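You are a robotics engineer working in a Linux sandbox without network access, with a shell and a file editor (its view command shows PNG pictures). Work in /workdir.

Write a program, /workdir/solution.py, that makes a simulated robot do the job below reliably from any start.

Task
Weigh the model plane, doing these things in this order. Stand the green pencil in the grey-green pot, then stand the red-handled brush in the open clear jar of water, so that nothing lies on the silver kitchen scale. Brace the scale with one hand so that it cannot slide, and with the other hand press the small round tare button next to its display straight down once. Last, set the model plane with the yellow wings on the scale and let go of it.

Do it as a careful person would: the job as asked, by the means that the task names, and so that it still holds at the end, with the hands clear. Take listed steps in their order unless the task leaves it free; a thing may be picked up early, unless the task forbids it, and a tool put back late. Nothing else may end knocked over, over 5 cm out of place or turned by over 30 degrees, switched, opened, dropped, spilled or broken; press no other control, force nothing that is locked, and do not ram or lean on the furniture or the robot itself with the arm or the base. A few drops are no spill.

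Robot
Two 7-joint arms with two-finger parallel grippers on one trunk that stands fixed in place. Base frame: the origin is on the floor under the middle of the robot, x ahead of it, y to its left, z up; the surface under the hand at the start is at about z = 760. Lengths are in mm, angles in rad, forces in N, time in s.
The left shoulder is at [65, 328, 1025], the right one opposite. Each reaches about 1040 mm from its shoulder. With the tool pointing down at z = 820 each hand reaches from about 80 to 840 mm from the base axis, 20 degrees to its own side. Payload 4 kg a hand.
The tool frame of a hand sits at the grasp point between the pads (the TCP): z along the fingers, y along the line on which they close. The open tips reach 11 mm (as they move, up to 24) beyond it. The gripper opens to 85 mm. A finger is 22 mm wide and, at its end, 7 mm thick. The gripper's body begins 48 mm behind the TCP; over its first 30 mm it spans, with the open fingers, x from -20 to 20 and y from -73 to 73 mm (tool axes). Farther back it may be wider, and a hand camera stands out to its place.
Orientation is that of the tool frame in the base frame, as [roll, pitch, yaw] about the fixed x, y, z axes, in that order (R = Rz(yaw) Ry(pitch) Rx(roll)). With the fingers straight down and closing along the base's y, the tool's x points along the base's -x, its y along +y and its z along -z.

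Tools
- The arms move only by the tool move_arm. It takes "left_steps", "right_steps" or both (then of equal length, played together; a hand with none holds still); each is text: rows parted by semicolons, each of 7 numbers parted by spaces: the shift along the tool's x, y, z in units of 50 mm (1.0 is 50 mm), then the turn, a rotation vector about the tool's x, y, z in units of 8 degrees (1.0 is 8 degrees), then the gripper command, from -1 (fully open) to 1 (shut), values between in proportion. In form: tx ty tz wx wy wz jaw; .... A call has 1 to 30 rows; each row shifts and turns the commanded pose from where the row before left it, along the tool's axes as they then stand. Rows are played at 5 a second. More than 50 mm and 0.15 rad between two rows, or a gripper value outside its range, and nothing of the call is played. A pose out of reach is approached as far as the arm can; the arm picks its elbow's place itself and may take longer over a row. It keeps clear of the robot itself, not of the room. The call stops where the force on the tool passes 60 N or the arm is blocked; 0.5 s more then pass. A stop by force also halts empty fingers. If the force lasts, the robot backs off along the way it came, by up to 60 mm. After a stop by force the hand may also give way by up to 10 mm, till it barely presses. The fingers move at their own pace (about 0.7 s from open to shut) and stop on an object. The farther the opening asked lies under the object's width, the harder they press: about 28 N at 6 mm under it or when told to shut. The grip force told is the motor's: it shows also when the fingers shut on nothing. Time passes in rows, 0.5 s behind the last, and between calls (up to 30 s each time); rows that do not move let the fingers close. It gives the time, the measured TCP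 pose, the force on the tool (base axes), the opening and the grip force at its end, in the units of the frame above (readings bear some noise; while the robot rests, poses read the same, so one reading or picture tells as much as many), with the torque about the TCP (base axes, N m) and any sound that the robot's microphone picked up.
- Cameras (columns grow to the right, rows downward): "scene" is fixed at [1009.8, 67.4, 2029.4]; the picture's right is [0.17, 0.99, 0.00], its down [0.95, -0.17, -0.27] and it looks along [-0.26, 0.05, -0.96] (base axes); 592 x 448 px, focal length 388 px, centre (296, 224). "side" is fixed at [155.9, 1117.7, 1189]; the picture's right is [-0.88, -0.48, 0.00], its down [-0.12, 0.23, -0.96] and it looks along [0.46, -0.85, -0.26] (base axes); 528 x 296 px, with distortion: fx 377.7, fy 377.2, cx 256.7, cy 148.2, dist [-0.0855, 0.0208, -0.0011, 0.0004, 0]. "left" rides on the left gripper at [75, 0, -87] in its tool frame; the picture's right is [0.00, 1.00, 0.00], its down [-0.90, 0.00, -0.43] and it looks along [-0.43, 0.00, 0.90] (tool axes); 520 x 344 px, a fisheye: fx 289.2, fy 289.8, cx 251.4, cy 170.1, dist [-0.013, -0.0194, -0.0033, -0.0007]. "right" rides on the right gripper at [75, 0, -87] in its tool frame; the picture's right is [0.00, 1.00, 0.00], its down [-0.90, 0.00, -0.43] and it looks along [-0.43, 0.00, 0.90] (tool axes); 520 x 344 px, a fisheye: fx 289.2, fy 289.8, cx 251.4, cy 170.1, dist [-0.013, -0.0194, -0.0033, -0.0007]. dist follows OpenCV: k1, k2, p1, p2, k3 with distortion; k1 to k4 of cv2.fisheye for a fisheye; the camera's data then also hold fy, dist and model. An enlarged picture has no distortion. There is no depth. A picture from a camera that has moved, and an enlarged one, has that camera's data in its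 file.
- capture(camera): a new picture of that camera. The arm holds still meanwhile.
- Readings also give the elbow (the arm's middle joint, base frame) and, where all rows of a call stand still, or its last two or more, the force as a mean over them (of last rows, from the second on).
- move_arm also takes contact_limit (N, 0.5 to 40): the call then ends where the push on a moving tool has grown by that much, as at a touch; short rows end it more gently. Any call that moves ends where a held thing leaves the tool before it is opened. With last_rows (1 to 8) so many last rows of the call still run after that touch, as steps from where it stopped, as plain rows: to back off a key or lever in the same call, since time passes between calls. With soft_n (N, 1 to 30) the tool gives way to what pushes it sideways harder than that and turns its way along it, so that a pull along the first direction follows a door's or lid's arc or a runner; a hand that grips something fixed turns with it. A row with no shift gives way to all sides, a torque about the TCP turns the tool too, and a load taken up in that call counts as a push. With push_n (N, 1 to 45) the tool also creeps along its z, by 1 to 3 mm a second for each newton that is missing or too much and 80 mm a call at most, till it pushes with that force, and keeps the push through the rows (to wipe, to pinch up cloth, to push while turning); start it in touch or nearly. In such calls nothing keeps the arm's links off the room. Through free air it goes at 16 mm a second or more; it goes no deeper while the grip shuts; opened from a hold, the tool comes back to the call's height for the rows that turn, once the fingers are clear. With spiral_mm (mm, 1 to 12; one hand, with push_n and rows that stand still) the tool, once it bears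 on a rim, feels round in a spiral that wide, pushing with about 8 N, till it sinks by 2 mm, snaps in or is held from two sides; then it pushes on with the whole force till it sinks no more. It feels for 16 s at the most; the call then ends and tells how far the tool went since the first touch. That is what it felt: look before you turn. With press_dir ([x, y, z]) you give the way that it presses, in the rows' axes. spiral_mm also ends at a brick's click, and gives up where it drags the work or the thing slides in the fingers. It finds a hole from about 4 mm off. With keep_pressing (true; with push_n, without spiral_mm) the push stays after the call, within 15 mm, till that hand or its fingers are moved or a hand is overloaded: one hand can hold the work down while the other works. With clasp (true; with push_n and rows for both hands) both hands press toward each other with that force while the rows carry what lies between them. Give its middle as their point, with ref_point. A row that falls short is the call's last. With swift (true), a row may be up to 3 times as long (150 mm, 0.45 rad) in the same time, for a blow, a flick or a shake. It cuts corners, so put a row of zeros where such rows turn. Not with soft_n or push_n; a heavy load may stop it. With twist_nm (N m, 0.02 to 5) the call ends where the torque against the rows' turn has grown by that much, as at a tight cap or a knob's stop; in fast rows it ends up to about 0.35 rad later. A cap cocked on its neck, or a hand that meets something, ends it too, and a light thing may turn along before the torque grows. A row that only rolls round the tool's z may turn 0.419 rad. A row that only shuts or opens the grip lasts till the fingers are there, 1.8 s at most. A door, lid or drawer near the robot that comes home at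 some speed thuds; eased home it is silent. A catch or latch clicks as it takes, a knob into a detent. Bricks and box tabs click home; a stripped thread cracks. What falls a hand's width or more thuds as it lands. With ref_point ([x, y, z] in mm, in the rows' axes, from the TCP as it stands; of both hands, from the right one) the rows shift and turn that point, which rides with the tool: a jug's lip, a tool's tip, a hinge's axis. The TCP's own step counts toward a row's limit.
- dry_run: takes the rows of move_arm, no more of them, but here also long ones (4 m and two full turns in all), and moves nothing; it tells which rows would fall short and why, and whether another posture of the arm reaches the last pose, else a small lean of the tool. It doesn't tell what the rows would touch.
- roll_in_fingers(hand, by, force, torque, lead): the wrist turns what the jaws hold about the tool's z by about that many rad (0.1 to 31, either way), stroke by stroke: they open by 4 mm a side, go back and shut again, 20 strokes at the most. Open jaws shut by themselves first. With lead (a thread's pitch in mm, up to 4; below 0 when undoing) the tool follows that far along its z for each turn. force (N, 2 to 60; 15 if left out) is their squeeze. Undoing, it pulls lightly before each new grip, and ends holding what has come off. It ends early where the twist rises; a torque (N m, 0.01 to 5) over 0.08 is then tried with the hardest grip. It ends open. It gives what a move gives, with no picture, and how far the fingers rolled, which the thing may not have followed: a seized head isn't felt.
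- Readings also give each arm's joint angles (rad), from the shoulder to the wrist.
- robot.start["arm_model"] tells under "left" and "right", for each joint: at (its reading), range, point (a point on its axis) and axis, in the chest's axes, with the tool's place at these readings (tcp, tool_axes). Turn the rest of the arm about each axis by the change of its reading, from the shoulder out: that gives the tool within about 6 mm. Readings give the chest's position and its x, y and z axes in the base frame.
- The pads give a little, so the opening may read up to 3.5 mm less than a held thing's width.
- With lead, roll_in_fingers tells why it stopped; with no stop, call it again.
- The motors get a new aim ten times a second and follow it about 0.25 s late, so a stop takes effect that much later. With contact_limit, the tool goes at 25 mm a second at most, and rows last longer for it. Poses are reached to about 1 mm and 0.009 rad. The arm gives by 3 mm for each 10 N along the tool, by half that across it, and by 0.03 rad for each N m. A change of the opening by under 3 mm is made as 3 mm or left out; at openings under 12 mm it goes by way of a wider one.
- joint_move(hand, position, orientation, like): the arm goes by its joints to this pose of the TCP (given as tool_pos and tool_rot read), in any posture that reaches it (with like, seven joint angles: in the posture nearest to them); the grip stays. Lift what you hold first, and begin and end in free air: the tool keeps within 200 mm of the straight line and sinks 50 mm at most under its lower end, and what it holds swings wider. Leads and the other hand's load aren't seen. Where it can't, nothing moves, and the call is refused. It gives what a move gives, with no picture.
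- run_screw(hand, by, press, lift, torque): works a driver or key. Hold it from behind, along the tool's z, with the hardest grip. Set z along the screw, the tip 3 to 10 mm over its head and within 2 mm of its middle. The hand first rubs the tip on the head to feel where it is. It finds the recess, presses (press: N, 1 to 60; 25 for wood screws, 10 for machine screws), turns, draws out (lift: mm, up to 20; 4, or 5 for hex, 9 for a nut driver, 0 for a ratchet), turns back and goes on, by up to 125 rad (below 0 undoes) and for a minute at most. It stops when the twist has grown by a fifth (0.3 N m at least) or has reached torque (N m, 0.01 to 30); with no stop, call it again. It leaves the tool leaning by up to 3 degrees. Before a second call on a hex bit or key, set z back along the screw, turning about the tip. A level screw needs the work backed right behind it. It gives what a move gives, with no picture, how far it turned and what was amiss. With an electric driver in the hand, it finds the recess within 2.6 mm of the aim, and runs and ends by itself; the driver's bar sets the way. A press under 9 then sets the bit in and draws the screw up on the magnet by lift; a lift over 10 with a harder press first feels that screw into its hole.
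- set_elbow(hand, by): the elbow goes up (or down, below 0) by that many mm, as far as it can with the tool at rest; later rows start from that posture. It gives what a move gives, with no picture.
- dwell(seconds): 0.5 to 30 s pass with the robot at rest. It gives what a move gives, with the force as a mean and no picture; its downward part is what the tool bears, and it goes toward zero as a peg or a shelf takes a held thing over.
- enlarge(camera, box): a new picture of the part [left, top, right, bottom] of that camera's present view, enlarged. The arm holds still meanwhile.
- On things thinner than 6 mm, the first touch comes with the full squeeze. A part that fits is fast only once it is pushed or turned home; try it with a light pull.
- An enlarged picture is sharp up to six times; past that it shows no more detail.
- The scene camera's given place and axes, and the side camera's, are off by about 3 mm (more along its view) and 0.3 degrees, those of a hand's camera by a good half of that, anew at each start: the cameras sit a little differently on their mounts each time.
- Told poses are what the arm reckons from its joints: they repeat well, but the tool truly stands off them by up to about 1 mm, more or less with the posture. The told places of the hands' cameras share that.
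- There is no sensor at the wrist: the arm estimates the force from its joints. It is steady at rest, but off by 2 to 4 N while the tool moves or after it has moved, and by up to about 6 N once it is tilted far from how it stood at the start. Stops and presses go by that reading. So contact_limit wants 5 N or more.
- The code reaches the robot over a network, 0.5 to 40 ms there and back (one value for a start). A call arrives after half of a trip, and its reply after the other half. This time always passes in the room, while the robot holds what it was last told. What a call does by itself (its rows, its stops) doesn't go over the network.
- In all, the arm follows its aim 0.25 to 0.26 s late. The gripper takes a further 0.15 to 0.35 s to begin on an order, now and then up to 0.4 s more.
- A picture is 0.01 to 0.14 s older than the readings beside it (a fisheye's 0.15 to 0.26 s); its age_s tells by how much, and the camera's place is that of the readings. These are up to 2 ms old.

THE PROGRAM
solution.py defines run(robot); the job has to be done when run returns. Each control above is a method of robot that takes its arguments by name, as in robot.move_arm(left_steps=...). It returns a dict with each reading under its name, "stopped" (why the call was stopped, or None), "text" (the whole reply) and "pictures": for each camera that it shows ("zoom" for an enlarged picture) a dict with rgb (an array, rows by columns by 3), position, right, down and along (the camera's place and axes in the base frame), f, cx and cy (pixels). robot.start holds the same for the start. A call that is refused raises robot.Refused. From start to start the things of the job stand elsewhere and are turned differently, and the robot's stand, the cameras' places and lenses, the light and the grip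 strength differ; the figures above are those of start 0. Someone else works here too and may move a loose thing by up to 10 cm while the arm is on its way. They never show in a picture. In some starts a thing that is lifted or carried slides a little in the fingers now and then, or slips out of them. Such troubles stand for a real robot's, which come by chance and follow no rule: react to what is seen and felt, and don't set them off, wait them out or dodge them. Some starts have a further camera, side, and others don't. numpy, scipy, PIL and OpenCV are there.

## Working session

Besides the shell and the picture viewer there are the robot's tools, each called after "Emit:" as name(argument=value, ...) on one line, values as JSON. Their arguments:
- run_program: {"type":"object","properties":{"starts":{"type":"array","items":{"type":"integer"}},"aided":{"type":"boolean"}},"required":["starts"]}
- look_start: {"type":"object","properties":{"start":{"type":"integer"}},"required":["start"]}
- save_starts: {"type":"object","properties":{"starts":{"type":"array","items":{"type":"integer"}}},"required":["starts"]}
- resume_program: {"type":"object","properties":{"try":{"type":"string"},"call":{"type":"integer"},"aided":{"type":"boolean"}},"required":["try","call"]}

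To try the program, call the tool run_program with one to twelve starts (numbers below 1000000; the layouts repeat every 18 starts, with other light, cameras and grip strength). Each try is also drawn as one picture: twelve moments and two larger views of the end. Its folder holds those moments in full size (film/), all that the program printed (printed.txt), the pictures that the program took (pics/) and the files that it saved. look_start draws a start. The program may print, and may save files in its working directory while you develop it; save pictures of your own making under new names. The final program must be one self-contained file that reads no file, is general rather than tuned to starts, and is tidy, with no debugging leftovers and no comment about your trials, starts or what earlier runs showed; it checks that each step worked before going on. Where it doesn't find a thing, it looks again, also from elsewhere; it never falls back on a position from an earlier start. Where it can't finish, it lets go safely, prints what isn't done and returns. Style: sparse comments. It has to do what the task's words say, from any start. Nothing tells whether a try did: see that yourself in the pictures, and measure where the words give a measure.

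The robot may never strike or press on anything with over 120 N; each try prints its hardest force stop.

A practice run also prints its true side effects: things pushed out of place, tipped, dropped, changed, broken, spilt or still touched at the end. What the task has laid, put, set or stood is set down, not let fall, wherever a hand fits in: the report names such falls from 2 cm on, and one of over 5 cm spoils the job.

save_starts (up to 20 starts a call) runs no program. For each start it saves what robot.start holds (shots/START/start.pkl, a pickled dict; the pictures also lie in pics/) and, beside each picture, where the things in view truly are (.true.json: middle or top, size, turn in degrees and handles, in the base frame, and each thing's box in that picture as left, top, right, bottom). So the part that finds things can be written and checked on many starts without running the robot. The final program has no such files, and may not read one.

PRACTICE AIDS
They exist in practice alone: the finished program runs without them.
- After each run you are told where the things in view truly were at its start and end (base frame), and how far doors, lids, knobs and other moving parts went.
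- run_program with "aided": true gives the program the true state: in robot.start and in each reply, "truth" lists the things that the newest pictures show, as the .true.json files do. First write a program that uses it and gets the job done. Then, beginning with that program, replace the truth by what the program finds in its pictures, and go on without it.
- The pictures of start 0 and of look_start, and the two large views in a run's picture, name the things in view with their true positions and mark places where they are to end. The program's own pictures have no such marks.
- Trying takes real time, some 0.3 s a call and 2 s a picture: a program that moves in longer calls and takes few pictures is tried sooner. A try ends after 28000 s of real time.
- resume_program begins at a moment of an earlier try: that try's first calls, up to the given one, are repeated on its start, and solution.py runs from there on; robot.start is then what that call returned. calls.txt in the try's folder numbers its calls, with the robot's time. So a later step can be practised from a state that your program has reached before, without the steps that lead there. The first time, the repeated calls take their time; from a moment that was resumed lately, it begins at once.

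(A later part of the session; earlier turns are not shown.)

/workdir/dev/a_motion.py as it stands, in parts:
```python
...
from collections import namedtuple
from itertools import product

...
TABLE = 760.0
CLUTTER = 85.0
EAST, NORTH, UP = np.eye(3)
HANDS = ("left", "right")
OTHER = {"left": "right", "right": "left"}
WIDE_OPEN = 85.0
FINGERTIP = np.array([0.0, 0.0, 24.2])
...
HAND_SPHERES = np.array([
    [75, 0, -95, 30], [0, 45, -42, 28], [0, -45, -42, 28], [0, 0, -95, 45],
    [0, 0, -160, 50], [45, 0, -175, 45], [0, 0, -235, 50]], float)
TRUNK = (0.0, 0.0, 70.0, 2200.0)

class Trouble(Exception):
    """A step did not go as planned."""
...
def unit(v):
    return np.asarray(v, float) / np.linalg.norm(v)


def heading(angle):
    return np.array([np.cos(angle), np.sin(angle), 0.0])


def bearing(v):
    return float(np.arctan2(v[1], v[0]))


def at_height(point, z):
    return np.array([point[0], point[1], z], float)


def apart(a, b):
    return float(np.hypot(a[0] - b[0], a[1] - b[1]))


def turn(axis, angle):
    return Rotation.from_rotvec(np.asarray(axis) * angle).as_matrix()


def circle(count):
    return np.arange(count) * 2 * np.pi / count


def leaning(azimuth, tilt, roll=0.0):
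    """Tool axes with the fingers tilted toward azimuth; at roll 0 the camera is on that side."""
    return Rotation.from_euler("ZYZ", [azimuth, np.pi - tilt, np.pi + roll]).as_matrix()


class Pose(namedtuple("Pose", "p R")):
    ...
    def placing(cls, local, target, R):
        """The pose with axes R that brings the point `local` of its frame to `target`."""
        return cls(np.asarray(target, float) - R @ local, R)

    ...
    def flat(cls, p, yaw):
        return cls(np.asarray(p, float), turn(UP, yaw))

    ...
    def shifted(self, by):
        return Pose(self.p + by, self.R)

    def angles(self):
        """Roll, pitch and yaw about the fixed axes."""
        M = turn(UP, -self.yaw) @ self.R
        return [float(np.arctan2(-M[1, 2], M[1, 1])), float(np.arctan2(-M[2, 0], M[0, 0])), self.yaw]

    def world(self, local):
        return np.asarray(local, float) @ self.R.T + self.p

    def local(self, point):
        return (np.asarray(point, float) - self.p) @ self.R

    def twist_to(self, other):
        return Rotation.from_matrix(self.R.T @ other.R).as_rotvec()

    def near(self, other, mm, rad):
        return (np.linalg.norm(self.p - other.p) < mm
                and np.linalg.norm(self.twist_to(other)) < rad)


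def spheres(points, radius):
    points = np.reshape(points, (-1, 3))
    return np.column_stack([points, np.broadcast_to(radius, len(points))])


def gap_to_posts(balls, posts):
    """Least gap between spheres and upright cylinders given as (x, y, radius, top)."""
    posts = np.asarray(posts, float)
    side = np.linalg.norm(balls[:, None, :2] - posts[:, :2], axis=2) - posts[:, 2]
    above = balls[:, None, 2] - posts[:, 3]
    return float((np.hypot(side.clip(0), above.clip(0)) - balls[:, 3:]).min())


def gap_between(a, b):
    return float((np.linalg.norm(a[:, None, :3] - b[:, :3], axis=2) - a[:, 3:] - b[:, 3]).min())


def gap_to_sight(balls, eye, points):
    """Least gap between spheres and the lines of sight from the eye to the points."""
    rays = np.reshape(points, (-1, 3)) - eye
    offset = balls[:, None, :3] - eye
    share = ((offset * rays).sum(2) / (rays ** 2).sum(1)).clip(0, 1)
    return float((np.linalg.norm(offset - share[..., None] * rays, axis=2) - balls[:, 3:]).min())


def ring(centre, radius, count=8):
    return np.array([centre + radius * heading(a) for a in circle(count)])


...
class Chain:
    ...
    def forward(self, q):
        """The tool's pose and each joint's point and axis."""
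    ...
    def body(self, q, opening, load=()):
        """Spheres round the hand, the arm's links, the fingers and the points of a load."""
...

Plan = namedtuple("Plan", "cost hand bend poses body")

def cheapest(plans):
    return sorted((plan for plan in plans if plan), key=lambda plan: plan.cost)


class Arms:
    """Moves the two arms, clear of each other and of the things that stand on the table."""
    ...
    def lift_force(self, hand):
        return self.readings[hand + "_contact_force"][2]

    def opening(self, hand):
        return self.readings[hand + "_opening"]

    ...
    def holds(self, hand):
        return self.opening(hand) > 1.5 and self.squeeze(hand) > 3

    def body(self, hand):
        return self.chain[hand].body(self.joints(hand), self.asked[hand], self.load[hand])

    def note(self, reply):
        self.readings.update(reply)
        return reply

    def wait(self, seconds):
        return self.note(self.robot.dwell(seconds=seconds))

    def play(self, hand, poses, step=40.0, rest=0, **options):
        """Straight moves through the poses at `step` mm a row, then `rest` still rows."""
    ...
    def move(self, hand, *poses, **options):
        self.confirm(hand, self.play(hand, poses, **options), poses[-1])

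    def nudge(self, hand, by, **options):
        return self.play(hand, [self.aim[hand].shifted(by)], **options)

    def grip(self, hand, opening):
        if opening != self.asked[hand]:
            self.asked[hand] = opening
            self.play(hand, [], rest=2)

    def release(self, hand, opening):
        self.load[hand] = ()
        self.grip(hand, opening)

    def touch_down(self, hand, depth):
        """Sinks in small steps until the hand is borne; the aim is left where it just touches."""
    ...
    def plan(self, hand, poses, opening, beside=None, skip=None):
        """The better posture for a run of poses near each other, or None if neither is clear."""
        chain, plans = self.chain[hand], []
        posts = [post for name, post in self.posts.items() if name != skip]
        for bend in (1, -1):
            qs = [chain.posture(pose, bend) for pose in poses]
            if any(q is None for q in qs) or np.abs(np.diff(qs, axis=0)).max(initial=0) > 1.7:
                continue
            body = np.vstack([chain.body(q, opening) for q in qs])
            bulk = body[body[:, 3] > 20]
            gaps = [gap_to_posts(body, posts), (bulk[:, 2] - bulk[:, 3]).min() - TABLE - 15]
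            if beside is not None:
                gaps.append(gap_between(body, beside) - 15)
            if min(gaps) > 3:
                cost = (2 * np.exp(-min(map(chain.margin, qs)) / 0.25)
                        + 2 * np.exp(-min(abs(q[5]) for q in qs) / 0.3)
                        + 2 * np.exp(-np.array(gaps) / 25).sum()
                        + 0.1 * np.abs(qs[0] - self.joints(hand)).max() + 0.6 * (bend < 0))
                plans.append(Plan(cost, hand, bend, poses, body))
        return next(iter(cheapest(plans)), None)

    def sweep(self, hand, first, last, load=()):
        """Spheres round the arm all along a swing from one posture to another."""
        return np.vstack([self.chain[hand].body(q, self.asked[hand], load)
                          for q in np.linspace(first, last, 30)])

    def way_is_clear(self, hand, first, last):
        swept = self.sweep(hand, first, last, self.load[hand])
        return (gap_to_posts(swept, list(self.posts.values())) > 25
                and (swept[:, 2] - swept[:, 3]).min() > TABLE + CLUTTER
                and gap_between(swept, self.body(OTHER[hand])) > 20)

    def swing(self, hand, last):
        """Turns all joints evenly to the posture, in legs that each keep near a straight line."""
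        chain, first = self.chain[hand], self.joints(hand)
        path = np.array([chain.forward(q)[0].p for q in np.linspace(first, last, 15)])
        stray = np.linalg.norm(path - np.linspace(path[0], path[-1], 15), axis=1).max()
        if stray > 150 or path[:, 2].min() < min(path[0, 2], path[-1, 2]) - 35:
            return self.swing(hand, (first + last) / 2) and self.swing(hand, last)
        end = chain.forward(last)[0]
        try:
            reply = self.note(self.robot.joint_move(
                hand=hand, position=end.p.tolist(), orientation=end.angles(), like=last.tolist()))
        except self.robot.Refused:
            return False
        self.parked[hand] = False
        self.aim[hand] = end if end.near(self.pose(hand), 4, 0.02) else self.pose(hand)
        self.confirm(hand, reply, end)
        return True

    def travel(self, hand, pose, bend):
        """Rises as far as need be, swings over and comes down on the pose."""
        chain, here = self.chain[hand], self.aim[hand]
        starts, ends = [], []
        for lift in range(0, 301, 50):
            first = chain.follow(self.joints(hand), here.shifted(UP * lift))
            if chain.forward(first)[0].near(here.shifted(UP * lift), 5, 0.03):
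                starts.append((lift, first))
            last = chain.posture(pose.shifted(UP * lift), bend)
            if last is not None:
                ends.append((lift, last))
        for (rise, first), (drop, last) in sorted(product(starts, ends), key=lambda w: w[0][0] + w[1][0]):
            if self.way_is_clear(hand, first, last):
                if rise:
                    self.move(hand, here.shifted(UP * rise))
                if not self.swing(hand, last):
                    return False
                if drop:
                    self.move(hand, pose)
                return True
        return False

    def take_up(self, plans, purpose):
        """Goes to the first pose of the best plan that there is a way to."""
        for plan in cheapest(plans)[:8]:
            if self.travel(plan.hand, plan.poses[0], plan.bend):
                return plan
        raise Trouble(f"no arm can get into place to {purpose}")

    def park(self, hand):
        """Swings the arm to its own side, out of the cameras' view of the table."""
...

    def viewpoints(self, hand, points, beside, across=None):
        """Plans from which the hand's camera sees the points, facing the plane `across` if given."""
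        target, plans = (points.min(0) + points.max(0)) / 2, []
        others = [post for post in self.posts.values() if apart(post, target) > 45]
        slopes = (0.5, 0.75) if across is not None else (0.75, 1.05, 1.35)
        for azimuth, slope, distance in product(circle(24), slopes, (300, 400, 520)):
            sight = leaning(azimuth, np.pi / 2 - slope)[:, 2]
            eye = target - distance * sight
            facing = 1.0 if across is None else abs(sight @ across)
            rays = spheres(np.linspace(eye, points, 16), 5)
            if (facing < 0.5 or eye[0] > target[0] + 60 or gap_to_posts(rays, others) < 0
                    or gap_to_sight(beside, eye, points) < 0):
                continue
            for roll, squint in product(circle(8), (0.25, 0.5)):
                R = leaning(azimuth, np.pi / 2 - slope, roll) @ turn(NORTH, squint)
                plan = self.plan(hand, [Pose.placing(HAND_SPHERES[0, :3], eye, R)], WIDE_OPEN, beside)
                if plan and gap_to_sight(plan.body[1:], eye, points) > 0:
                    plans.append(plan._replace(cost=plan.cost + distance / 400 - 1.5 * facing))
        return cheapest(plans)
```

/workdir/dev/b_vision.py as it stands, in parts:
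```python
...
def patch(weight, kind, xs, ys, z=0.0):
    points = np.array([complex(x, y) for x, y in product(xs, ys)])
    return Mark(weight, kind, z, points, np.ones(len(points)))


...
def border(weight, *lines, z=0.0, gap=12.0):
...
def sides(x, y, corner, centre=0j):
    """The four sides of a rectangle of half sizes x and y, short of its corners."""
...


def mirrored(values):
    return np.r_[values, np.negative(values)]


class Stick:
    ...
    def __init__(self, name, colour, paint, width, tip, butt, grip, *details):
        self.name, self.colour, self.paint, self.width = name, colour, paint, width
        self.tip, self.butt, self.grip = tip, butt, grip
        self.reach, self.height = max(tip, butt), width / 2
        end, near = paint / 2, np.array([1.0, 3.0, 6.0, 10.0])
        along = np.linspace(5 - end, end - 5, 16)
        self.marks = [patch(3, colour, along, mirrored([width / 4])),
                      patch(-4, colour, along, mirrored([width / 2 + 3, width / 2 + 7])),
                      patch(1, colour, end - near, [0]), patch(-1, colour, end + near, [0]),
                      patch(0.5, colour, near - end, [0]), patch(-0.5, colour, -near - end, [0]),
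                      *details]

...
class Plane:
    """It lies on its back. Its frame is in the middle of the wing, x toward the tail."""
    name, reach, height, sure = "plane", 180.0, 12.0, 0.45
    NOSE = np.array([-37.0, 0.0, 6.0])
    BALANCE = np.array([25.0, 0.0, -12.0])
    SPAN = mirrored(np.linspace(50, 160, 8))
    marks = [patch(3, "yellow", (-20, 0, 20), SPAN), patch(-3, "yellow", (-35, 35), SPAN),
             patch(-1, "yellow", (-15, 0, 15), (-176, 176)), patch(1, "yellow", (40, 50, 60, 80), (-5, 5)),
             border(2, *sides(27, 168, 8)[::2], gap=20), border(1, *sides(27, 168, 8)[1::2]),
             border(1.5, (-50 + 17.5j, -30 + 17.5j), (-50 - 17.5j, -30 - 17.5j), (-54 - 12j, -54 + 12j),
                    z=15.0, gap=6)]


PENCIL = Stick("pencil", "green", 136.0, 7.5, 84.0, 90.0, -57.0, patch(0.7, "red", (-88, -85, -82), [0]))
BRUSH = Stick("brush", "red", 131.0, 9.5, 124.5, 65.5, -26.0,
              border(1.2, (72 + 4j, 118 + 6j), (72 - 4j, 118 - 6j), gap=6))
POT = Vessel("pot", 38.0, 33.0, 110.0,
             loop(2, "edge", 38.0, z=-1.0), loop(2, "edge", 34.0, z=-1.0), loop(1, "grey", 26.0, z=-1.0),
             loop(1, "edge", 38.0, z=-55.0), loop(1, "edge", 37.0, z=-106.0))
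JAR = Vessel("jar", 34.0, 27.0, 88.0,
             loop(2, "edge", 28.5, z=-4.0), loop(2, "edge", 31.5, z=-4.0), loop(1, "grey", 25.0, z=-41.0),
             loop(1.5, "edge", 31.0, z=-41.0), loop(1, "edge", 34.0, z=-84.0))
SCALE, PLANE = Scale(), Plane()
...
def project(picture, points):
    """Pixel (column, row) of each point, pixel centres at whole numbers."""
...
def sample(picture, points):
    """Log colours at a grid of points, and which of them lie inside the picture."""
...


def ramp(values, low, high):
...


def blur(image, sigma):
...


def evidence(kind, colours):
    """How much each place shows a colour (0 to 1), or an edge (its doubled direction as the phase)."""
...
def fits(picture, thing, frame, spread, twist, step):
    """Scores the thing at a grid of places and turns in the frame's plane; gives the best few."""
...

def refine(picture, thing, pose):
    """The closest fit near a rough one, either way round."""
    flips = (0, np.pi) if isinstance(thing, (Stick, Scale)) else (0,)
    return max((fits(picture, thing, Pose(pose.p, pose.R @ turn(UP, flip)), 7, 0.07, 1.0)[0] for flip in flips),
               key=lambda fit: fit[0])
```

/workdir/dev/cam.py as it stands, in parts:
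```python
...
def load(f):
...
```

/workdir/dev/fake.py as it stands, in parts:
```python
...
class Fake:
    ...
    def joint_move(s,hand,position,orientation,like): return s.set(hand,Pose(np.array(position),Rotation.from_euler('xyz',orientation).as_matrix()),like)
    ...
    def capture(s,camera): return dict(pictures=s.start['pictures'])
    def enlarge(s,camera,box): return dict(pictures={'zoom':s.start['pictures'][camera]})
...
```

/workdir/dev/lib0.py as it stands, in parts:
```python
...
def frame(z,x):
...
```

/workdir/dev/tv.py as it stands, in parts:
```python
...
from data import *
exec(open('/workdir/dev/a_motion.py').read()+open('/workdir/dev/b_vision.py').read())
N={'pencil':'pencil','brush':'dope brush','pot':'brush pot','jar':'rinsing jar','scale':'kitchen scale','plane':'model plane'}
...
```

View /workdir/view/m.png

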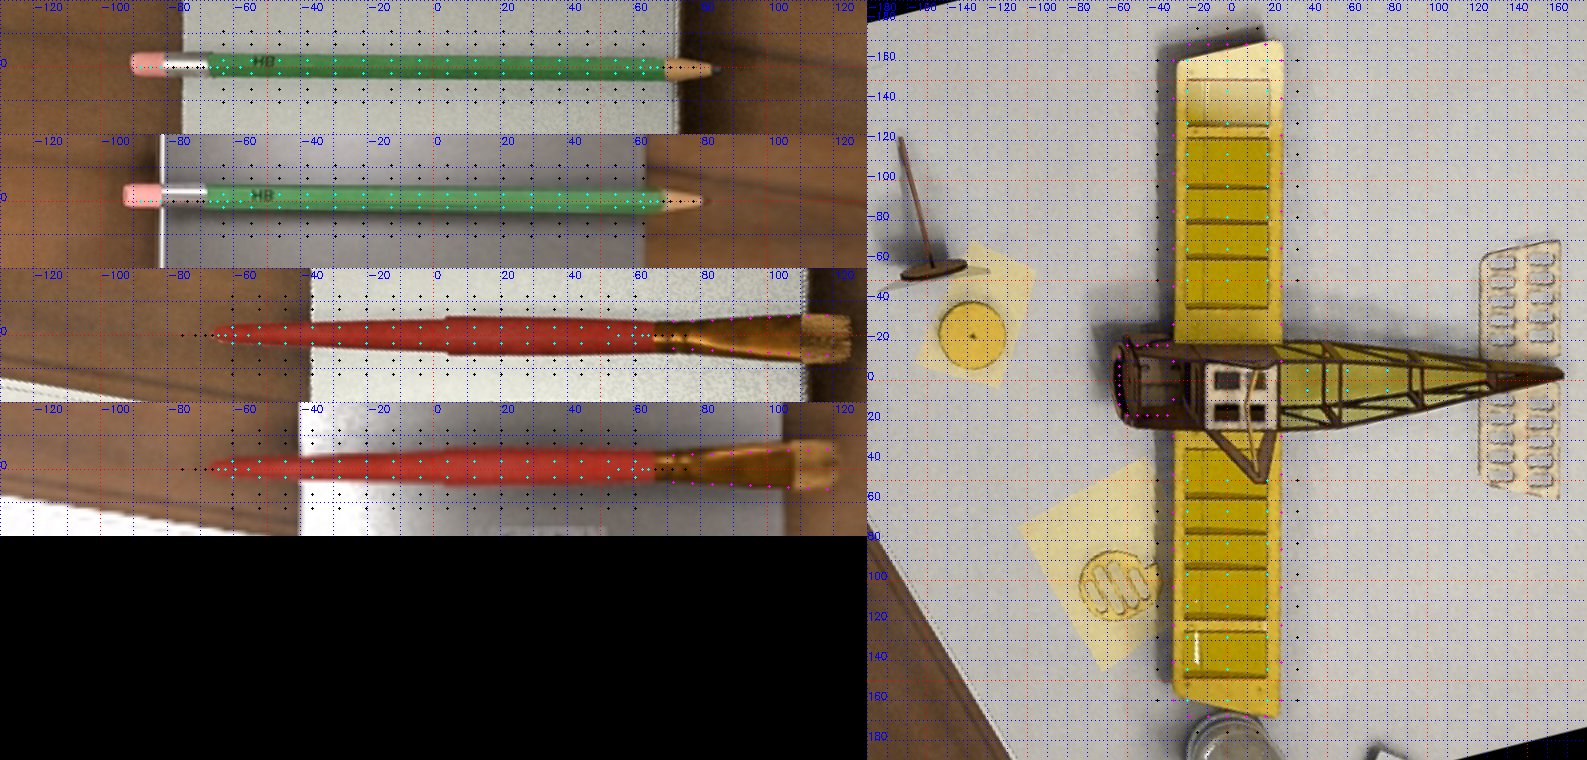

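```bash
cd /workdir && python3 - <<'E'
s=open('dev/a_motion.py').read()
s=s[:s.index('    def viewpoints(')]
s=s.replace('TRUNK = (0.0, 0.0, 70.0, 2200.0)','TRUNK = [(0.0, 0.0, 70.0, 2200.0)]')
s=s.replace('''    def note(self, reply):''','''    def obstacles(self, *skip):
        return np.vstack([posts for thing, posts in self.posts.items() if thing not in skip])

    def note(self, reply):''')
s=s.replace('''        chain, plans = self.chain[hand], []
        posts = [post for name, post in self.posts.items() if name != skip]
''','''        chain, posts, plans = self.chain[hand], self.obstacles(skip), []
''')
s=s.replace('list(self.posts.values())','self.obstacles()')
s=s.replace('Plan = namedtuple("Plan", "cost hand bend poses body")','Plan = namedtuple("Plan", "cost hand bend poses postures body")')
s=s.replace('Plan(cost, hand, bend, poses, body)','Plan(cost, hand, bend, poses, qs, body)')
a=s.index('        if stray > 150'); b=s.index('    def travel(')
s=s[:a]+'''        if stray < 150 and path[:, 2].min() > min(path[0, 2], path[-1, 2]) - 35:
            end = chain.forward(last)[0]
            with suppress(self.robot.Refused):
                reply = self.note(self.robot.joint_move(
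                    hand=hand, position=end.p.tolist(), orientation=end.angles(), like=last.tolist()))
                self.parked[hand] = False
                self.aim[hand] = end if end.near(self.pose(hand), 4, 0.02) else self.pose(hand)
                self.confirm(hand, reply, end)
                return True
        return (np.abs(last - first).max() > 0.4 and self.swing(hand, (first + last) / 2)
                and self.swing(hand, last))

'''+s[b:]
s=s.replace('from itertools import product','from contextlib import suppress\nfrom itertools import product')
open('dev/a_motion.py','w').write(s)

s=open('dev/b_vision.py').read()
s=s.replace('''             border(2, *sides(27, 168, 8)[::2], gap=20), border(1, *sides(27, 168, 8)[1::2]),''',
'''             border(2, *sides(27, 160, 6)[::2], gap=20),
             border(1.5, (-20 + 160.5j, 22 + 168j), (-20 - 160.5j, 22 - 168j)),''')
s=s.replace('SPAN = mirrored(np.linspace(50, 160, 8))','SPAN = mirrored(np.linspace(55, 155, 6))')
s=s.replace('''patch(0.5, colour, near - end, [0]), patch(-0.5, colour, -near - end, [0])''','''patch(0.7, colour, near - end, [0]), patch(-0.7, colour, -near - end, [0])''')
s=s[:s.index('def refine(')]+'''def lean_in(picture, stick, vessel, rim):
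    """Points along the part of a stick that stands out of the vessel, or None if none does."""
    crossings, axes = np.swapaxes([
        (rim + heading(azimuth) * (vessel.mouth - inset), leaning(azimuth + skew, np.pi - lean)[:, 2])
        for azimuth, inset, skew, lean in product(circle(60), (2, 6), (-0.4, 0, 0.4), (0.3, 0.45, 0.6))], 0, 1)
    inside = (vessel.height - 5) / axes[:, 2:]
    along = np.linspace(0, 1, 12) * (stick.tip + stick.paint / 2 - inside) - 8
    line = crossings[:, None] + along[..., None] * axes[:, None]
    aside = np.cross(axes, rim - picture["position"])[:, None]
    aside *= (stick.width / 2 + 5) / np.linalg.norm(aside, axis=2, keepdims=True)
    middle, left, right = (evidence(stick.colour, sample(picture, line + k * aside)[0]) for k in (0, 1, -1))
    scores = (middle - (left + right) / 2).mean(1)
    best = scores.argmax()
    if scores[best] < 0.35:
        return None
    return crossings[best] + np.linspace(0, stick.tip + stick.butt - inside[best], 5) * axes[best]


class Eyes:
    """Looks for things with the scene camera or a hand's camera."""

    def __init__(self, robot, arms):
        self.robot, self.arms = robot, arms
        self.first = robot.start["pictures"]
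        self.first_pose = {hand: arms.pose(hand) for hand in HANDS}

    def camera(self, name):
        data = dict(self.first[name])
        if name in HANDS:
            then, now = self.first_pose[name], self.arms.pose(name)
            data["position"] = now.world(then.local(data["position"]))
            for axis in ("right", "down", "along"):
                data[axis] = now.R @ then.R.T @ data[axis]
        return data

    def box(self, name, frame, radius):
        """The part of the view that holds a disc in the frame's plane; None if that is most of it."""
        data = self.camera(name)
        size = np.array(data["rgb"].shape[1::-1])
        pixels = project(data, frame.world(ring(0, radius, 16))).clip(0, size)
        share = max((np.ptp(pixels, axis=0) / size).max(), 1 / 6)
        if share > (0.7 if name in HANDS else 0.9):
            return None
        half = size * share / 2
        middle = ((pixels.min(0) + pixels.max(0)) / 2).clip(half, size - half)
        return [int(round(x)) for x in (*(middle - half), *(middle + half))]

    def picture(self, name, frame, radius):
        box = self.box(name, frame, radius)
        if box is None:
            return self.robot.capture(camera=name)["pictures"][name]
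        return self.robot.enlarge(camera=name, box=box)["pictures"]["zoom"]

    def confirm(self, thing, name, pose, spread=18, twist=0.08):
        """The exact pose of a thing that should be at about this one, or None."""
        picture = self.picture(name, pose, thing.reach + spread + 25)
        score, pose = fits(picture, thing, pose, spread, twist, 1.0)[0]
        return pose if score > 0.75 * thing.sure else None

    def seek(self, thing, name, frame, spread, twist=np.pi, taken=()):
        """Searches an area of the frame's plane and takes a closer look at the likely places."""
        wide = self.picture(name, frame, np.max(spread) + thing.reach)
        rough = [fit for fit in fits(wide, thing, frame, spread, twist, 3.0)
                 if all(apart(fit[1].p, place) > 55 for place in taken)]
        close = [(thing.sure, None)]
        for score, pose in rough:
            if score > max(0.25, rough[0][0] - 0.15):
                view = name, pose, thing.reach + 40
                picture = self.picture(*view) if self.box(*view) else wide
                close += [fits(picture, thing, Pose(pose.p, pose.R @ turn(UP, flip)), 10, 0.07, 1.0)[0]
                          for flip in (0, np.pi) if flip <= twist]
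        return max(close, key=lambda fit: fit[0])[1]

    def has_sight(self, eye, points, blocking, across):
        target = points.mean(0)
        posts = [post for post in self.arms.obstacles() if apart(post, target) > 60]
        return ((across is None or abs(unit(target - eye) @ across) > 0.5)
                and gap_to_posts(spheres(np.linspace(eye, points, 24), 3), posts) > 0
                and gap_to_sight(blocking, eye, points) > 0)

    def viewpoints(self, hand, points, blocking, beside, across=None):
        """Plans from which the hand's camera sees the points, facing the plane `across` if given."""
        plans = []
        for azimuth, slope, distance in product(circle(24), (0.55, 0.8, 1.1), (340, 450, 580)):
            sight = leaning(azimuth, np.pi / 2 - slope)[:, 2]
            eye = points.mean(0) - distance * sight
            if sight[0] < -0.15 or not self.has_sight(eye, points, blocking, across):
                continue
            facing = 0.0 if across is None else abs(sight @ across)
            for roll, squint in product(circle(8), (0.15, 0.35)):
                R = leaning(azimuth, np.pi / 2 - slope, roll) @ turn(NORTH, squint)
                plan = self.arms.plan(hand, [Pose.placing(HAND_SPHERES[0, :3], eye, R)], WIDE_OPEN)
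                gap = plan and gap_between(plan.body, beside)
                if plan and gap > 45:
                    plans.append(plan._replace(
                        cost=plan.cost + distance / 800 - 1.5 * facing + 3 * np.exp(-gap / 80)))
        return cheapest(plans)

    def watch(self, hand, points, across=None):
        """Brings the hand's camera to bear on the points, unless it sees them as it stands."""
        camera, other = self.camera(hand), self.arms.body(OTHER[hand])
        share = project(camera, points) / camera["rgb"].shape[1::-1]
        self.arms.grip(hand, WIDE_OPEN)
        if not (((share > 0.02) & (share < (0.98, 0.75))).all()
                and self.has_sight(camera["position"], points, other, across)):
            self.arms.take_up(self.viewpoints(hand, points, other, other, across), "look")

'''
open('dev/b_vision.py','w').write(s)
E
cat > dev/c_job.py <<'E'

# ---------------------------------------------------------------- the job

ATTEMPTS = 6
STICK_OPENING = 30.0
PLANE_OPENING = 62.0
LEAN = 0.3
FLOOR = TABLE + 5.0
WORK_MIDDLE, WORK_SPREAD = np.array([560.0, -40.0, TABLE]), np.array([400.0, 600.0])


class Job:
    def __init__(self, robot):
        self.arms = Arms(robot)
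        self.eyes = Eyes(robot, self.arms)
        self.where = {}
        self.standing = {}
        self.way_back = None
        self.tared = False

    # ------------------------------------------------------------ keeping track of things

    def over_scale(self, point, margin=0.0):
        return SCALE in self.where and (np.abs(self.where[SCALE].local(point)[:2]) < SCALE.HALF + margin).all()

    def surface(self, point, margin=0.0):
        return TABLE + SCALE.height * self.over_scale(point, margin)

    def remember(self, thing, pose):
        if isinstance(thing, Vessel):
            self.arms.posts[thing] = [(*pose.p[:2], thing.reach, pose.p[2])]
        elif thing is not SCALE:
            pose = Pose(at_height(pose.p, self.surface(pose.world(EAST * 10)) + thing.height), pose.R)
        self.where[thing] = pose
        return pose

    def search(self, thing, camera, middle, spread):
        taken = [pose.p for other, pose in self.where.items() if {thing, other} == {POT, JAR}]
        level = TABLE + thing.height + SCALE.height / 2 * isinstance(thing, Stick)
        return self.eyes.seek(thing, camera, Pose.flat(at_height(middle, level), 0), spread,
                              taken=taken if thing is JAR else ())

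    def sightings(self, thing):
        """Ever wider looks: where it was, the whole table, then part by part, then with the hands."""
        if thing in self.where:
            yield self.search(thing, "scene", self.where[thing].p, 30)
        yield self.search(thing, "scene", WORK_MIDDLE, WORK_SPREAD)
        last = self.where[thing].p if thing in self.where else WORK_MIDDLE
        parts = sorted((WORK_MIDDLE + (x, y, 0) for x, y in product((-200, 200), (-400, 0, 400))),
                       key=lambda part: apart(part, last))
        for part in parts:
            yield self.search(thing, "scene", part, 210)
        for part in parts:
            hand = "left" if part[1] > 0 else "right"
            with suppress(Trouble):
                self.eyes.watch(hand, ring(part + UP * 120, 150))
                yield self.search(thing, hand, part, 210)

    def survey(self, *things):
        for thing in things:
            for hand in HANDS:
                with suppress(Trouble):
                    self.arms.park(hand)
            pose = next(filter(None, self.sightings(thing)), None)
            if pose is None:
                raise Trouble(f"the {thing.name} is nowhere to be seen")
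            self.remember(thing, pose)
            if thing in self.standing:
                self.sticks_out(self.standing[thing], thing, "scene")

    def confirm(self, thing, *cameras):
        """Measures a thing again where it was last seen."""
        for camera in cameras:
            pose = self.eyes.confirm(thing, camera, self.where[thing])
            if pose:
                return self.remember(thing, pose)
        raise Trouble(f"the {thing.name} is no longer where it was")

    def track(self, thing, *cameras):
        """Measures a thing again, and follows it if it has been moved."""
        with suppress(Trouble):
            return self.confirm(thing, *cameras)
        for camera in cameras:
            pose = self.search(thing, camera, self.where[thing].p, 130)
            if pose:
                return self.remember(thing, pose)
        raise Trouble(f"the {thing.name} has been moved out of sight")

    def sticks_out(self, stick, vessel, camera):
        rim = self.where[vessel]
        shaft = lean_in(self.eyes.picture(camera, rim.shifted(UP * 30), 100), stick, vessel, rim.p)
        if shaft is not None:
            self.arms.posts[stick] = [(x, y, 10.0, z) for x, y, z in shaft]
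        return shaft is not None

    def close_in(self, plan, thing, pose_for, height):
        """Brings the hand down to a height over its goal, measuring the thing on the way."""
        arms = self.arms
        for _ in range(4):
            pose = pose_for(self.confirm(thing, plan.hand))
            if pose.shifted(UP * height).near(arms.aim[plan.hand], 6, 0.06):
                return pose
            arms.move(plan.hand, pose.shifted(UP * height), step=25, rest=1)
        raise Trouble(f"the {thing.name} does not keep still")

    # ------------------------------------------------------------ pencil and brush

    @staticmethod
    def grasp_pose(stick, tilt, roll, lying):
        """The fingers lean toward the working end and pinch the stick with their lowest corners."""
        corner = FINGERTIP - EAST * 11 * np.cos(roll)
        under = lying.world(EAST * stick.grip) - UP * stick.height
        return Pose.placing(corner, under, leaning(lying.yaw, tilt, roll))

    @staticmethod
    def in_fingers(pose, lying):
        """The stick's frame in the tool frame; the jaws keep it in the tool's x-z plane."""
        axis = unit(lying.R[:, 0] @ pose.R * [1, 0, 1])
        normal = NORTH * np.sign(axis[0])
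        return Pose(pose.local(lying.p) * [1, 0, 1], np.column_stack([axis, np.cross(normal, axis), normal]))

    def insertion(self, vessel, held, stick, azimuth):
        """Tool poses with the held stick over the vessel, in its mouth and on its floor."""
        axis, normal = leaning(azimuth, LEAN)[:, 2], np.cross(UP, heading(azimuth))
        R = np.column_stack([axis, np.cross(normal, axis), normal]) @ held.R.T
        rim = self.where[vessel].p
        tips = (rim + UP * 35, rim - UP * 20, at_height(rim, FLOOR + 3))
        return [Pose.placing(held.world(EAST * stick.tip), tip + heading(azimuth) * ahead, R)
                for tip, ahead in zip(tips, (0, 3, 15))]

    def insertions(self, hand, vessel, held, stick, beside=None):
        return cheapest(self.arms.plan(hand, self.insertion(vessel, held, stick, azimuth),
                                       STICK_OPENING, beside, vessel) for azimuth in circle(24))

    def mouth_and_shaft(self, vessel, stick, frame):
        return np.vstack([ring(self.where[vessel].p, vessel.mouth, 4), frame.world(stick.shaft(5)[2:])])

    def choose_grasp(self, stick, vessel):
        """The way to take the stick, the way to put it in, and where the other hand watches from."""
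        arms, lying, options = self.arms, self.where[stick], []
        for hand, tilt, roll in product(HANDS, (0.35, 0.15, 0.55), (0.0, np.pi)):
            pose_for = partial(self.grasp_pose, stick, tilt, roll)
            pose = pose_for(lying)
            pick = arms.plan(hand, [pose.shifted(UP * 120), pose], STICK_OPENING)
            if pick:
                held = self.in_fingers(pose, lying)
                options += [(pick.cost + put.cost + 2 * abs(tilt - 0.35) + 0.8 * (pick.bend != put.bend),
                             pick, put, held, pose_for)
                            for put in self.insertions(hand, vessel, held, stick)[:6]]
        for _, pick, put, held, pose_for in sorted(options, key=lambda option: option[0]):
            hand, over = put.hand, put.poses[0]
            carried = held.world(stick.shaft())
            way = np.vstack([pick.body, put.body, arms.sweep(hand, pick.postures[0], put.postures[0], carried, 8)])
            views = self.eyes.viewpoints(
                OTHER[hand], self.mouth_and_shaft(vessel, stick, over.carrying(held)),
                arms.chain[hand].body(put.postures[0], 0), way, over.R[:, 1])
            if views:
                return pick, pose_for, put, views
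        raise Trouble(f"no arm can take the {stick.name} to the {vessel.name}")

    def pick_stick(self, plan, stick, pose_for):
        arms, hand = self.arms, plan.hand
        pose = self.close_in(plan, stick, pose_for, 45)
        lying = self.where[stick]
        step_up = max(self.surface(pose.world(FINGERTIP), 25) - lying.p[2] + stick.height, 0)
        arms.move(hand, pose.shifted(UP * (15 + step_up)), pose.shifted(UP * (3 + step_up)), step=12, rest=2)
        touch = arms.touch_down(hand, 7 + step_up)
        if touch:
            arms.move(hand, touch.shifted(UP * 1.3), rest=1)
        self.way_back = grasp = arms.aim[hand]
        arms.grip(hand, 0.0)
        if not arms.holds(hand) or arms.opening(hand) > 1.6 * stick.width:
            raise Trouble(f"the fingers missed the {stick.name}")
        held = self.in_fingers(grasp, lying)
        arms.load[hand] = held.world(stick.shaft())
        arms.move(hand, grasp.shifted(UP * 20), grasp.shifted(UP * 100), step=25)
        return held

    def look_in_hand(self, stick, hand, held):
        """The stick's frame in the tool frame, as the other hand's camera sees it."""
        tool = self.arms.pose(hand)
        seen = (self.eyes.confirm(stick, OTHER[hand], tool.carrying(held), 14, 0.1, stick.sure + 0.15)
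                or self.eyes.seek(stick, OTHER[hand], tool.carrying(held), 70, 1.2))
        if seen is None or abs(seen.local(tool.world(FINGERTIP / 3))[1]) > 28:
            raise Trouble(f"the {stick.name} cannot be seen in the fingers")
        held = Pose(tool.local(seen.p), tool.R.T @ seen.R)
        self.arms.load[hand] = held.world(stick.shaft())
        return held

    def put_in(self, plan, stick, vessel, held):
        """Lowers the stick into the vessel, looking at both before each stage."""
        arms, hand, watcher = self.arms, plan.hand, OTHER[plan.hand]
        azimuth = bearing(plan.poses[0].R @ held.R[:, 0])
        plans = [arms.plan(hand, self.insertion(vessel, held, stick, azimuth), STICK_OPENING, skip=vessel) or plan]
        for _ in range(ATTEMPTS):
            plan = arms.take_up(plans, f"stand the {stick.name} in the {vessel.name}")
            azimuth = bearing(plan.poses[0].R @ held.R[:, 0])
            tool = arms.aim[hand]
            self.eyes.watch(watcher, self.mouth_and_shaft(vessel, stick, tool.carrying(held)), tool.R[:, 1])
            for stage in range(3):
                self.track(vessel, watcher, "scene")
                if stage < 2:
                    held = self.look_in_hand(stick, hand, held)
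                over, mouth, floor = poses = self.insertion(vessel, held, stick, azimuth)
                if not poses[stage].carrying(held).near(arms.aim[hand].carrying(held), 14, 0.12):
                    break
                if stage == 0:
                    arms.move(hand, over, mouth, step=15, rest=1)
                elif stage == 1:
                    arms.play(hand, [floor], step=5, rest=1, contact_limit=6)
                else:
                    arms.release(hand, STICK_OPENING)
                    back = arms.aim[hand].shifted(-60 * floor.R[:, 2])
                    arms.move(hand, back, back.shifted(UP * 80), step=20)
                    return
            if stage:
                arms.move(hand, tool, step=15)
            plans = self.insertions(hand, vessel, held, stick, arms.body(watcher))
        raise Trouble(f"the {stick.name} could not be lined up with the {vessel.name}")

    def stand(self, stick, vessel):
        arms = self.arms
        self.survey(POT, JAR, SCALE, stick)
        pick, pose_for, put, views = self.choose_grasp(stick, vessel)
        arms.grip(pick.hand, STICK_OPENING)
        arms.grip(OTHER[pick.hand], WIDE_OPEN)
        arms.take_up([pick], f"take the {stick.name}")
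        arms.take_up(views, f"watch the {vessel.name}")
        self.put_in(put, stick, vessel, self.pick_stick(pick, stick, pose_for))

    def stands_in(self, stick, vessel):
        """Whether the stick stands in the vessel, seen both from above and from the side."""
        self.survey(vessel)
        if self.sticks_out(stick, vessel, "scene"):
            from_above = self.arms.posts[stick]
            hand = "left" if self.where[vessel].p[1] > 100 else "right"
            self.eyes.watch(hand, ring(self.where[vessel].p + UP * 40, 40))
            self.track(vessel, hand)
            if self.sticks_out(stick, vessel, hand):
                self.standing[vessel], self.arms.posts[stick] = stick, from_above
                return True
        self.arms.posts.pop(stick, None)
        return False

    # ------------------------------------------------------------ taring

    @staticmethod
    def brace_pose(R, scale):
        corner = FINGERTIP - EAST * 11 * np.sign(R[2, 0])
        return Pose.placing(corner, scale.world(SCALE.BRACE), R)

    def choose_hands(self):
        """Plans for the hand that presses the button and for the one that braces the scale."""
        arms, scale, pairs = self.arms, self.where[SCALE], []
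        for hand in HANDS:
            presses, braces = [], []
            for azimuth in scale.yaw + circle(12):
                pose = Pose.placing(FINGERTIP, scale.world(SCALE.BUTTON), leaning(azimuth, 0))
                presses.append(arms.plan(hand, [pose.shifted(UP * 90), pose], 0))
                for tilt, roll in product((0.35, 0.6), (0, np.pi)):
                    pose = self.brace_pose(leaning(azimuth, tilt, roll), scale)
                    braces.append(arms.plan(OTHER[hand], [pose.shifted(UP * 90), pose], 0))
            for brace in cheapest(braces):
                resting = arms.chain[brace.hand].body(brace.postures[1], 0)
                for press in cheapest(presses):
                    gap = gap_between(press.body, resting)
                    if gap > 25:
                        pairs.append((press.cost + brace.cost + 4 * np.exp(-gap / 30), press, brace))
        if not pairs:
            raise Trouble("the two hands cannot both reach the scale")
        return min(pairs, key=lambda pair: pair[0])[1:]

    def brace(self, plan):
        arms, hand = self.arms, plan.hand
        arms.take_up([plan], "brace the scale")
        pose = self.close_in(plan, SCALE, partial(self.brace_pose, plan.poses[0].R), 25)
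        arms.move(hand, pose.shifted(UP * 15), pose.shifted(UP * 3), step=12, rest=2)
        free = arms.lift_force(hand)
        if arms.touch_down(hand, 10) is None:
            raise Trouble("the bracing hand did not find the scale")
        arms.play(hand, [], rest=8, push_n=10, keep_pressing=True, press_dir=(-UP @ pose.R).tolist())
        return free

    def tare(self):
        arms = self.arms
        self.survey(POT, JAR, SCALE)
        press, brace = self.choose_hands()
        for hand in HANDS:
            arms.grip(hand, 0.0)
        unbraced, hand = self.brace(brace), press.hand
        arms.take_up([press], "press the button")
        scale = self.confirm(SCALE, hand, brace.hand)
        pose = Pose.placing(FINGERTIP, scale.world(SCALE.BUTTON), press.poses[0].R)
        arms.move(hand, pose.shifted(UP * 30), pose.shifted(UP * 4), step=20, rest=2)
        if arms.lift_force(brace.hand) - unbraced < 4:
            raise Trouble("the scale is not braced")
        free = arms.lift_force(hand)
        for depth in (6.5, 1.5, 1.5, 1.5, 1.5):
            self.tared |= "click" in arms.nudge(hand, -UP * depth, step=3, rest=1)["text"]
            if arms.lift_force(hand) - free > (4 if self.tared else 12):
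                break
        arms.move(hand, pose.shifted(UP * 90), step=25)
        arms.wait(3)
        arms.park(hand)
        arms.aim[brace.hand] = arms.pose(brace.hand)
        arms.nudge(brace.hand, UP * 90)

    def is_tared(self):
        return self.tared

    # ------------------------------------------------------------ the plane

    @staticmethod
    def nose_grasp(tilt, roll, plane):
        return Pose.placing(FINGERTIP, plane.world(PLANE.NOSE), leaning(plane.yaw, tilt, roll))

    def on_pan(self, yaw):
        return Pose.placing(PLANE.BALANCE, self.where[SCALE].world(SCALE.PAN), turn(UP, yaw))

    def headings(self):
        """Ways round for the plane on the scale, each with a cost for the clutter that it overhangs."""
        scale = self.where[SCALE]
        x, y = np.meshgrid(*[np.arange(-240, 241, 1.5)] * 2)
        colours, _ = sample(self.eyes.picture("scene", scale, 240), scale.world(np.dstack([x, y, 0 * x])))
        gy, gx = np.gradient(blur(colours, 1.0), axis=(0, 1))
        outside = (np.abs(x) > SCALE.HALF[0] + 20) | (np.abs(y) > SCALE.HALF[1] + 20)
        clutter = blur(ramp(np.hypot(gx, gy).max(2), 0.08, 0.16) * outside, 12)
        options = []
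        for change in np.arange(-7, 8) * 0.2:
            outline = self.on_pan(self.where[PLANE].yaw + change).world(PLANE.OUTLINE)
            columns, rows = np.int32((scale.local(outline)[:, :2].T + 240) / 1.5)
            gap = gap_to_posts(spheres(outline, 14), self.arms.obstacles())
            if gap > 12:
                options.append((25 * clutter[rows, columns].mean() + 0.4 * abs(change) + 3 * np.exp(-gap / 30),
                                self.where[PLANE].yaw + change))
        return options

    def choose_carry(self):
        plane, options = self.where[PLANE], []
        for (cost, yaw), hand, tilt, roll in product(self.headings(), HANDS, (0.1, 0.25, 0.4, 0.55), (0, np.pi)):
            pose_for = partial(self.nose_grasp, tilt, roll)
            take, put = pose_for(plane), pose_for(self.on_pan(yaw))
            plan = self.arms.plan(hand, [take.shifted(UP * 110), take, put.shifted(UP * 80), put], PLANE_OPENING)
            if plan:
                options.append((plan.cost + cost + 0.5 * tilt + 0.2 * roll, plan, pose_for, yaw))
        if not options:
            raise Trouble("no arm can take the plane to the scale")
        return min(options, key=lambda option: option[0])[1:]

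    def pick_plane(self, plan, pose_for):
        arms, hand = self.arms, plan.hand
        self.way_back = grasp = self.close_in(plan, PLANE, pose_for, 40)
        arms.move(hand, grasp.shifted(UP * 30))
        arms.move(hand, grasp, step=5, rest=1, contact_limit=6)
        arms.grip(hand, PLANE.nose_width - 5)
        if not arms.holds(hand) or abs(arms.opening(hand) - PLANE.nose_width) > 6:
            raise Trouble("the fingers missed the plane's nose")
        plane = self.where[PLANE]
        arms.load[hand] = grasp.local(plane.world(PLANE.OUTLINE))
        # A wing tip may lie under something: draw it out sideways before lifting.
        aside = plane.R[:, 1] * np.sign((self.where[SCALE].p - plane.p) @ plane.R[:, 1] - 250)
        arms.move(hand, grasp.shifted(UP * 8), grasp.shifted(UP * 15 + aside * 25), step=8)
        arms.move(hand, grasp.shifted(UP * 70 + aside * 30), step=20)

    def fly(self, hand, goal):
        """Carries the plane level to a pose, high enough to clear what stands on the way."""
        arms, here = self.arms, self.arms.aim[hand]
        for height in max(here.p[2], goal.p[2]) + np.arange(0, 201, 25):
            way = [Pose(at_height(here.p + (goal.p - here.p) * share, height),
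                        here.R @ turn(here.twist_to(goal), share)) for share in np.linspace(0, 1, 20)]
            if gap_to_posts(spheres([pose.world(arms.load[hand]) for pose in way], 14), arms.obstacles()) > 10:
                return arms.move(hand, way[0], way[-1], goal, step=25, rest=1)
        raise Trouble("there is no clear way for the plane")

    def weigh(self):
        arms = self.arms
        self.survey(POT, JAR, SCALE, PLANE)
        plan, pose_for, yaw = self.choose_carry()
        hand, watcher = plan.hand, OTHER[plan.hand]
        arms.grip(hand, PLANE_OPENING)
        arms.grip(watcher, WIDE_OPEN)
        arms.take_up([plan], "take the plane")
        way = np.vstack([plan.body, spheres(self.where[SCALE].p, 230)])
        with suppress(Trouble):
            arms.take_up(self.eyes.viewpoints(watcher, ring(self.where[SCALE].p, 60, 4),
                                              arms.chain[hand].body(plan.postures[2], 0), way), "watch the scale")
        self.pick_plane(plan, pose_for)
        for _ in range(ATTEMPTS):
            self.track(SCALE, watcher, "scene")
            goal = pose_for(self.on_pan(yaw))
            if gap_to_posts(spheres(goal.world(arms.load[hand]), 14), arms.obstacles()) < 0:
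                raise Trouble("the wings no longer fit beside the scale")
            if apart(goal.p, arms.aim[hand].p) < 10:
                break
            self.fly(hand, goal.shifted(UP * 55))
            arms.move(hand, goal.shifted(UP * 25), step=10, rest=2)
        else:
            raise Trouble("the scale does not keep still")
        if arms.touch_down(hand, 33) is None:
            raise Trouble("the plane did not come down on the scale")
        arms.release(hand, PLANE_OPENING)
        arms.nudge(hand, UP * 100, step=20)

    def is_weighed(self):
        for hand in HANDS:
            self.arms.park(hand)
        scale = self.track(SCALE, "scene")
        plane = self.eyes.seek(PLANE, "scene", self.on_pan(0), 70)
        return plane is not None and apart(plane.world(PLANE.BALANCE), scale.world(SCALE.PAN)) < 30

    # ------------------------------------------------------------ retries

    def let_go(self):
        """Lays back whatever is still held and lifts both hands clear."""
        arms = self.arms
        for hand in HANDS:
            arms.aim[hand] = arms.pose(hand)
            if len(arms.load[hand]) and arms.holds(hand):
                with suppress(Trouble):
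                    arms.park(OTHER[hand])
                above = self.way_back.shifted(UP * 30)
                if apart(above.p, arms.aim[hand].p) > 40:
                    arms.take_up([arms.plan(hand, [above], 0)], "lay it back")
                arms.move(hand, above, self.way_back.shifted(UP * 12), step=10, rest=2)
                arms.touch_down(hand, 35)
            if len(arms.load[hand]) or arms.holds(hand):
                arms.release(hand, max(arms.opening(hand), 8) + 22)
            if arms.aim[hand].p[2] < TABLE + CLUTTER:
                arms.nudge(hand, UP * 70, step=20)

    def persist(self, step, is_done):
        """Tries a step until its result is seen; tells whether it was."""
        for _ in range(ATTEMPTS):
            try:
                try:
                    step()
                finally:
                    self.let_go()
            except (Trouble, self.arms.robot.Refused) as trouble:
                print(f"Setback: {trouble}.")
            with suppress(Trouble):
                if is_done():
                    return True
        return False


def run(robot):
    job = Job(robot)
    steps = [(f"stand the {stick.name} in the {vessel.name}",
              partial(job.stand, stick, vessel), partial(job.stands_in, stick, vessel))
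             for stick, vessel in ((PENCIL, POT), (BRUSH, JAR))]
    steps += [("tare the scale", job.tare, job.is_tared),
              ("set the plane on the scale", job.weigh, job.is_weighed)]
    for index, (_, step, is_done) in enumerate(steps):
        if not job.persist(step, is_done):
            print("Not done: " + "; ".join(name for name, _, _ in steps[index:]) + ".")
            return
    print("Done: the plane lies on the tared scale.")
E
python3 - <<'E'
s=open('dev/a_motion.py').read()
s=s.replace('from itertools import product','from functools import partial\nfrom itertools import product')
s=s.replace('''    def twist_to(self, other):''','''    def carrying(self, inner):
        return Pose(self.world(inner.p), self.R @ inner.R)

    def twist_to(self, other):''')
s=s.replace('def sweep(self, hand, first, last, load=()):','def sweep(self, hand, first, last, load, count=30):').replace('for q in np.linspace(first, last, 30)])','for q in np.linspace(first, last, count)])')
open('dev/a_motion.py','w').write(s)
s=open('dev/b_vision.py').read()
s=s.replace('spread=18, twist=0.08):','spread=18, twist=0.08, least=None):').replace('score > 0.75 * thing.sure else','score > (least or 0.75 * thing.sure) else')
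s=s.replace('''    NOSE = np.array([-37.0, 0.0, 6.0])
''','''    nose_width = 36.0
    NOSE = np.array([-37.0, 0.0, 6.0])
    OUTLINE = np.array([*product((-15, 15), mirrored((60, 90, 125, 158)), [2]), *product((50, 90), [0], [2]),
                        *product((135, 160), mirrored((15, 52)), [2])], float)
''')
open('dev/b_vision.py','w').write(s)
E
```

```text
(no output)
```

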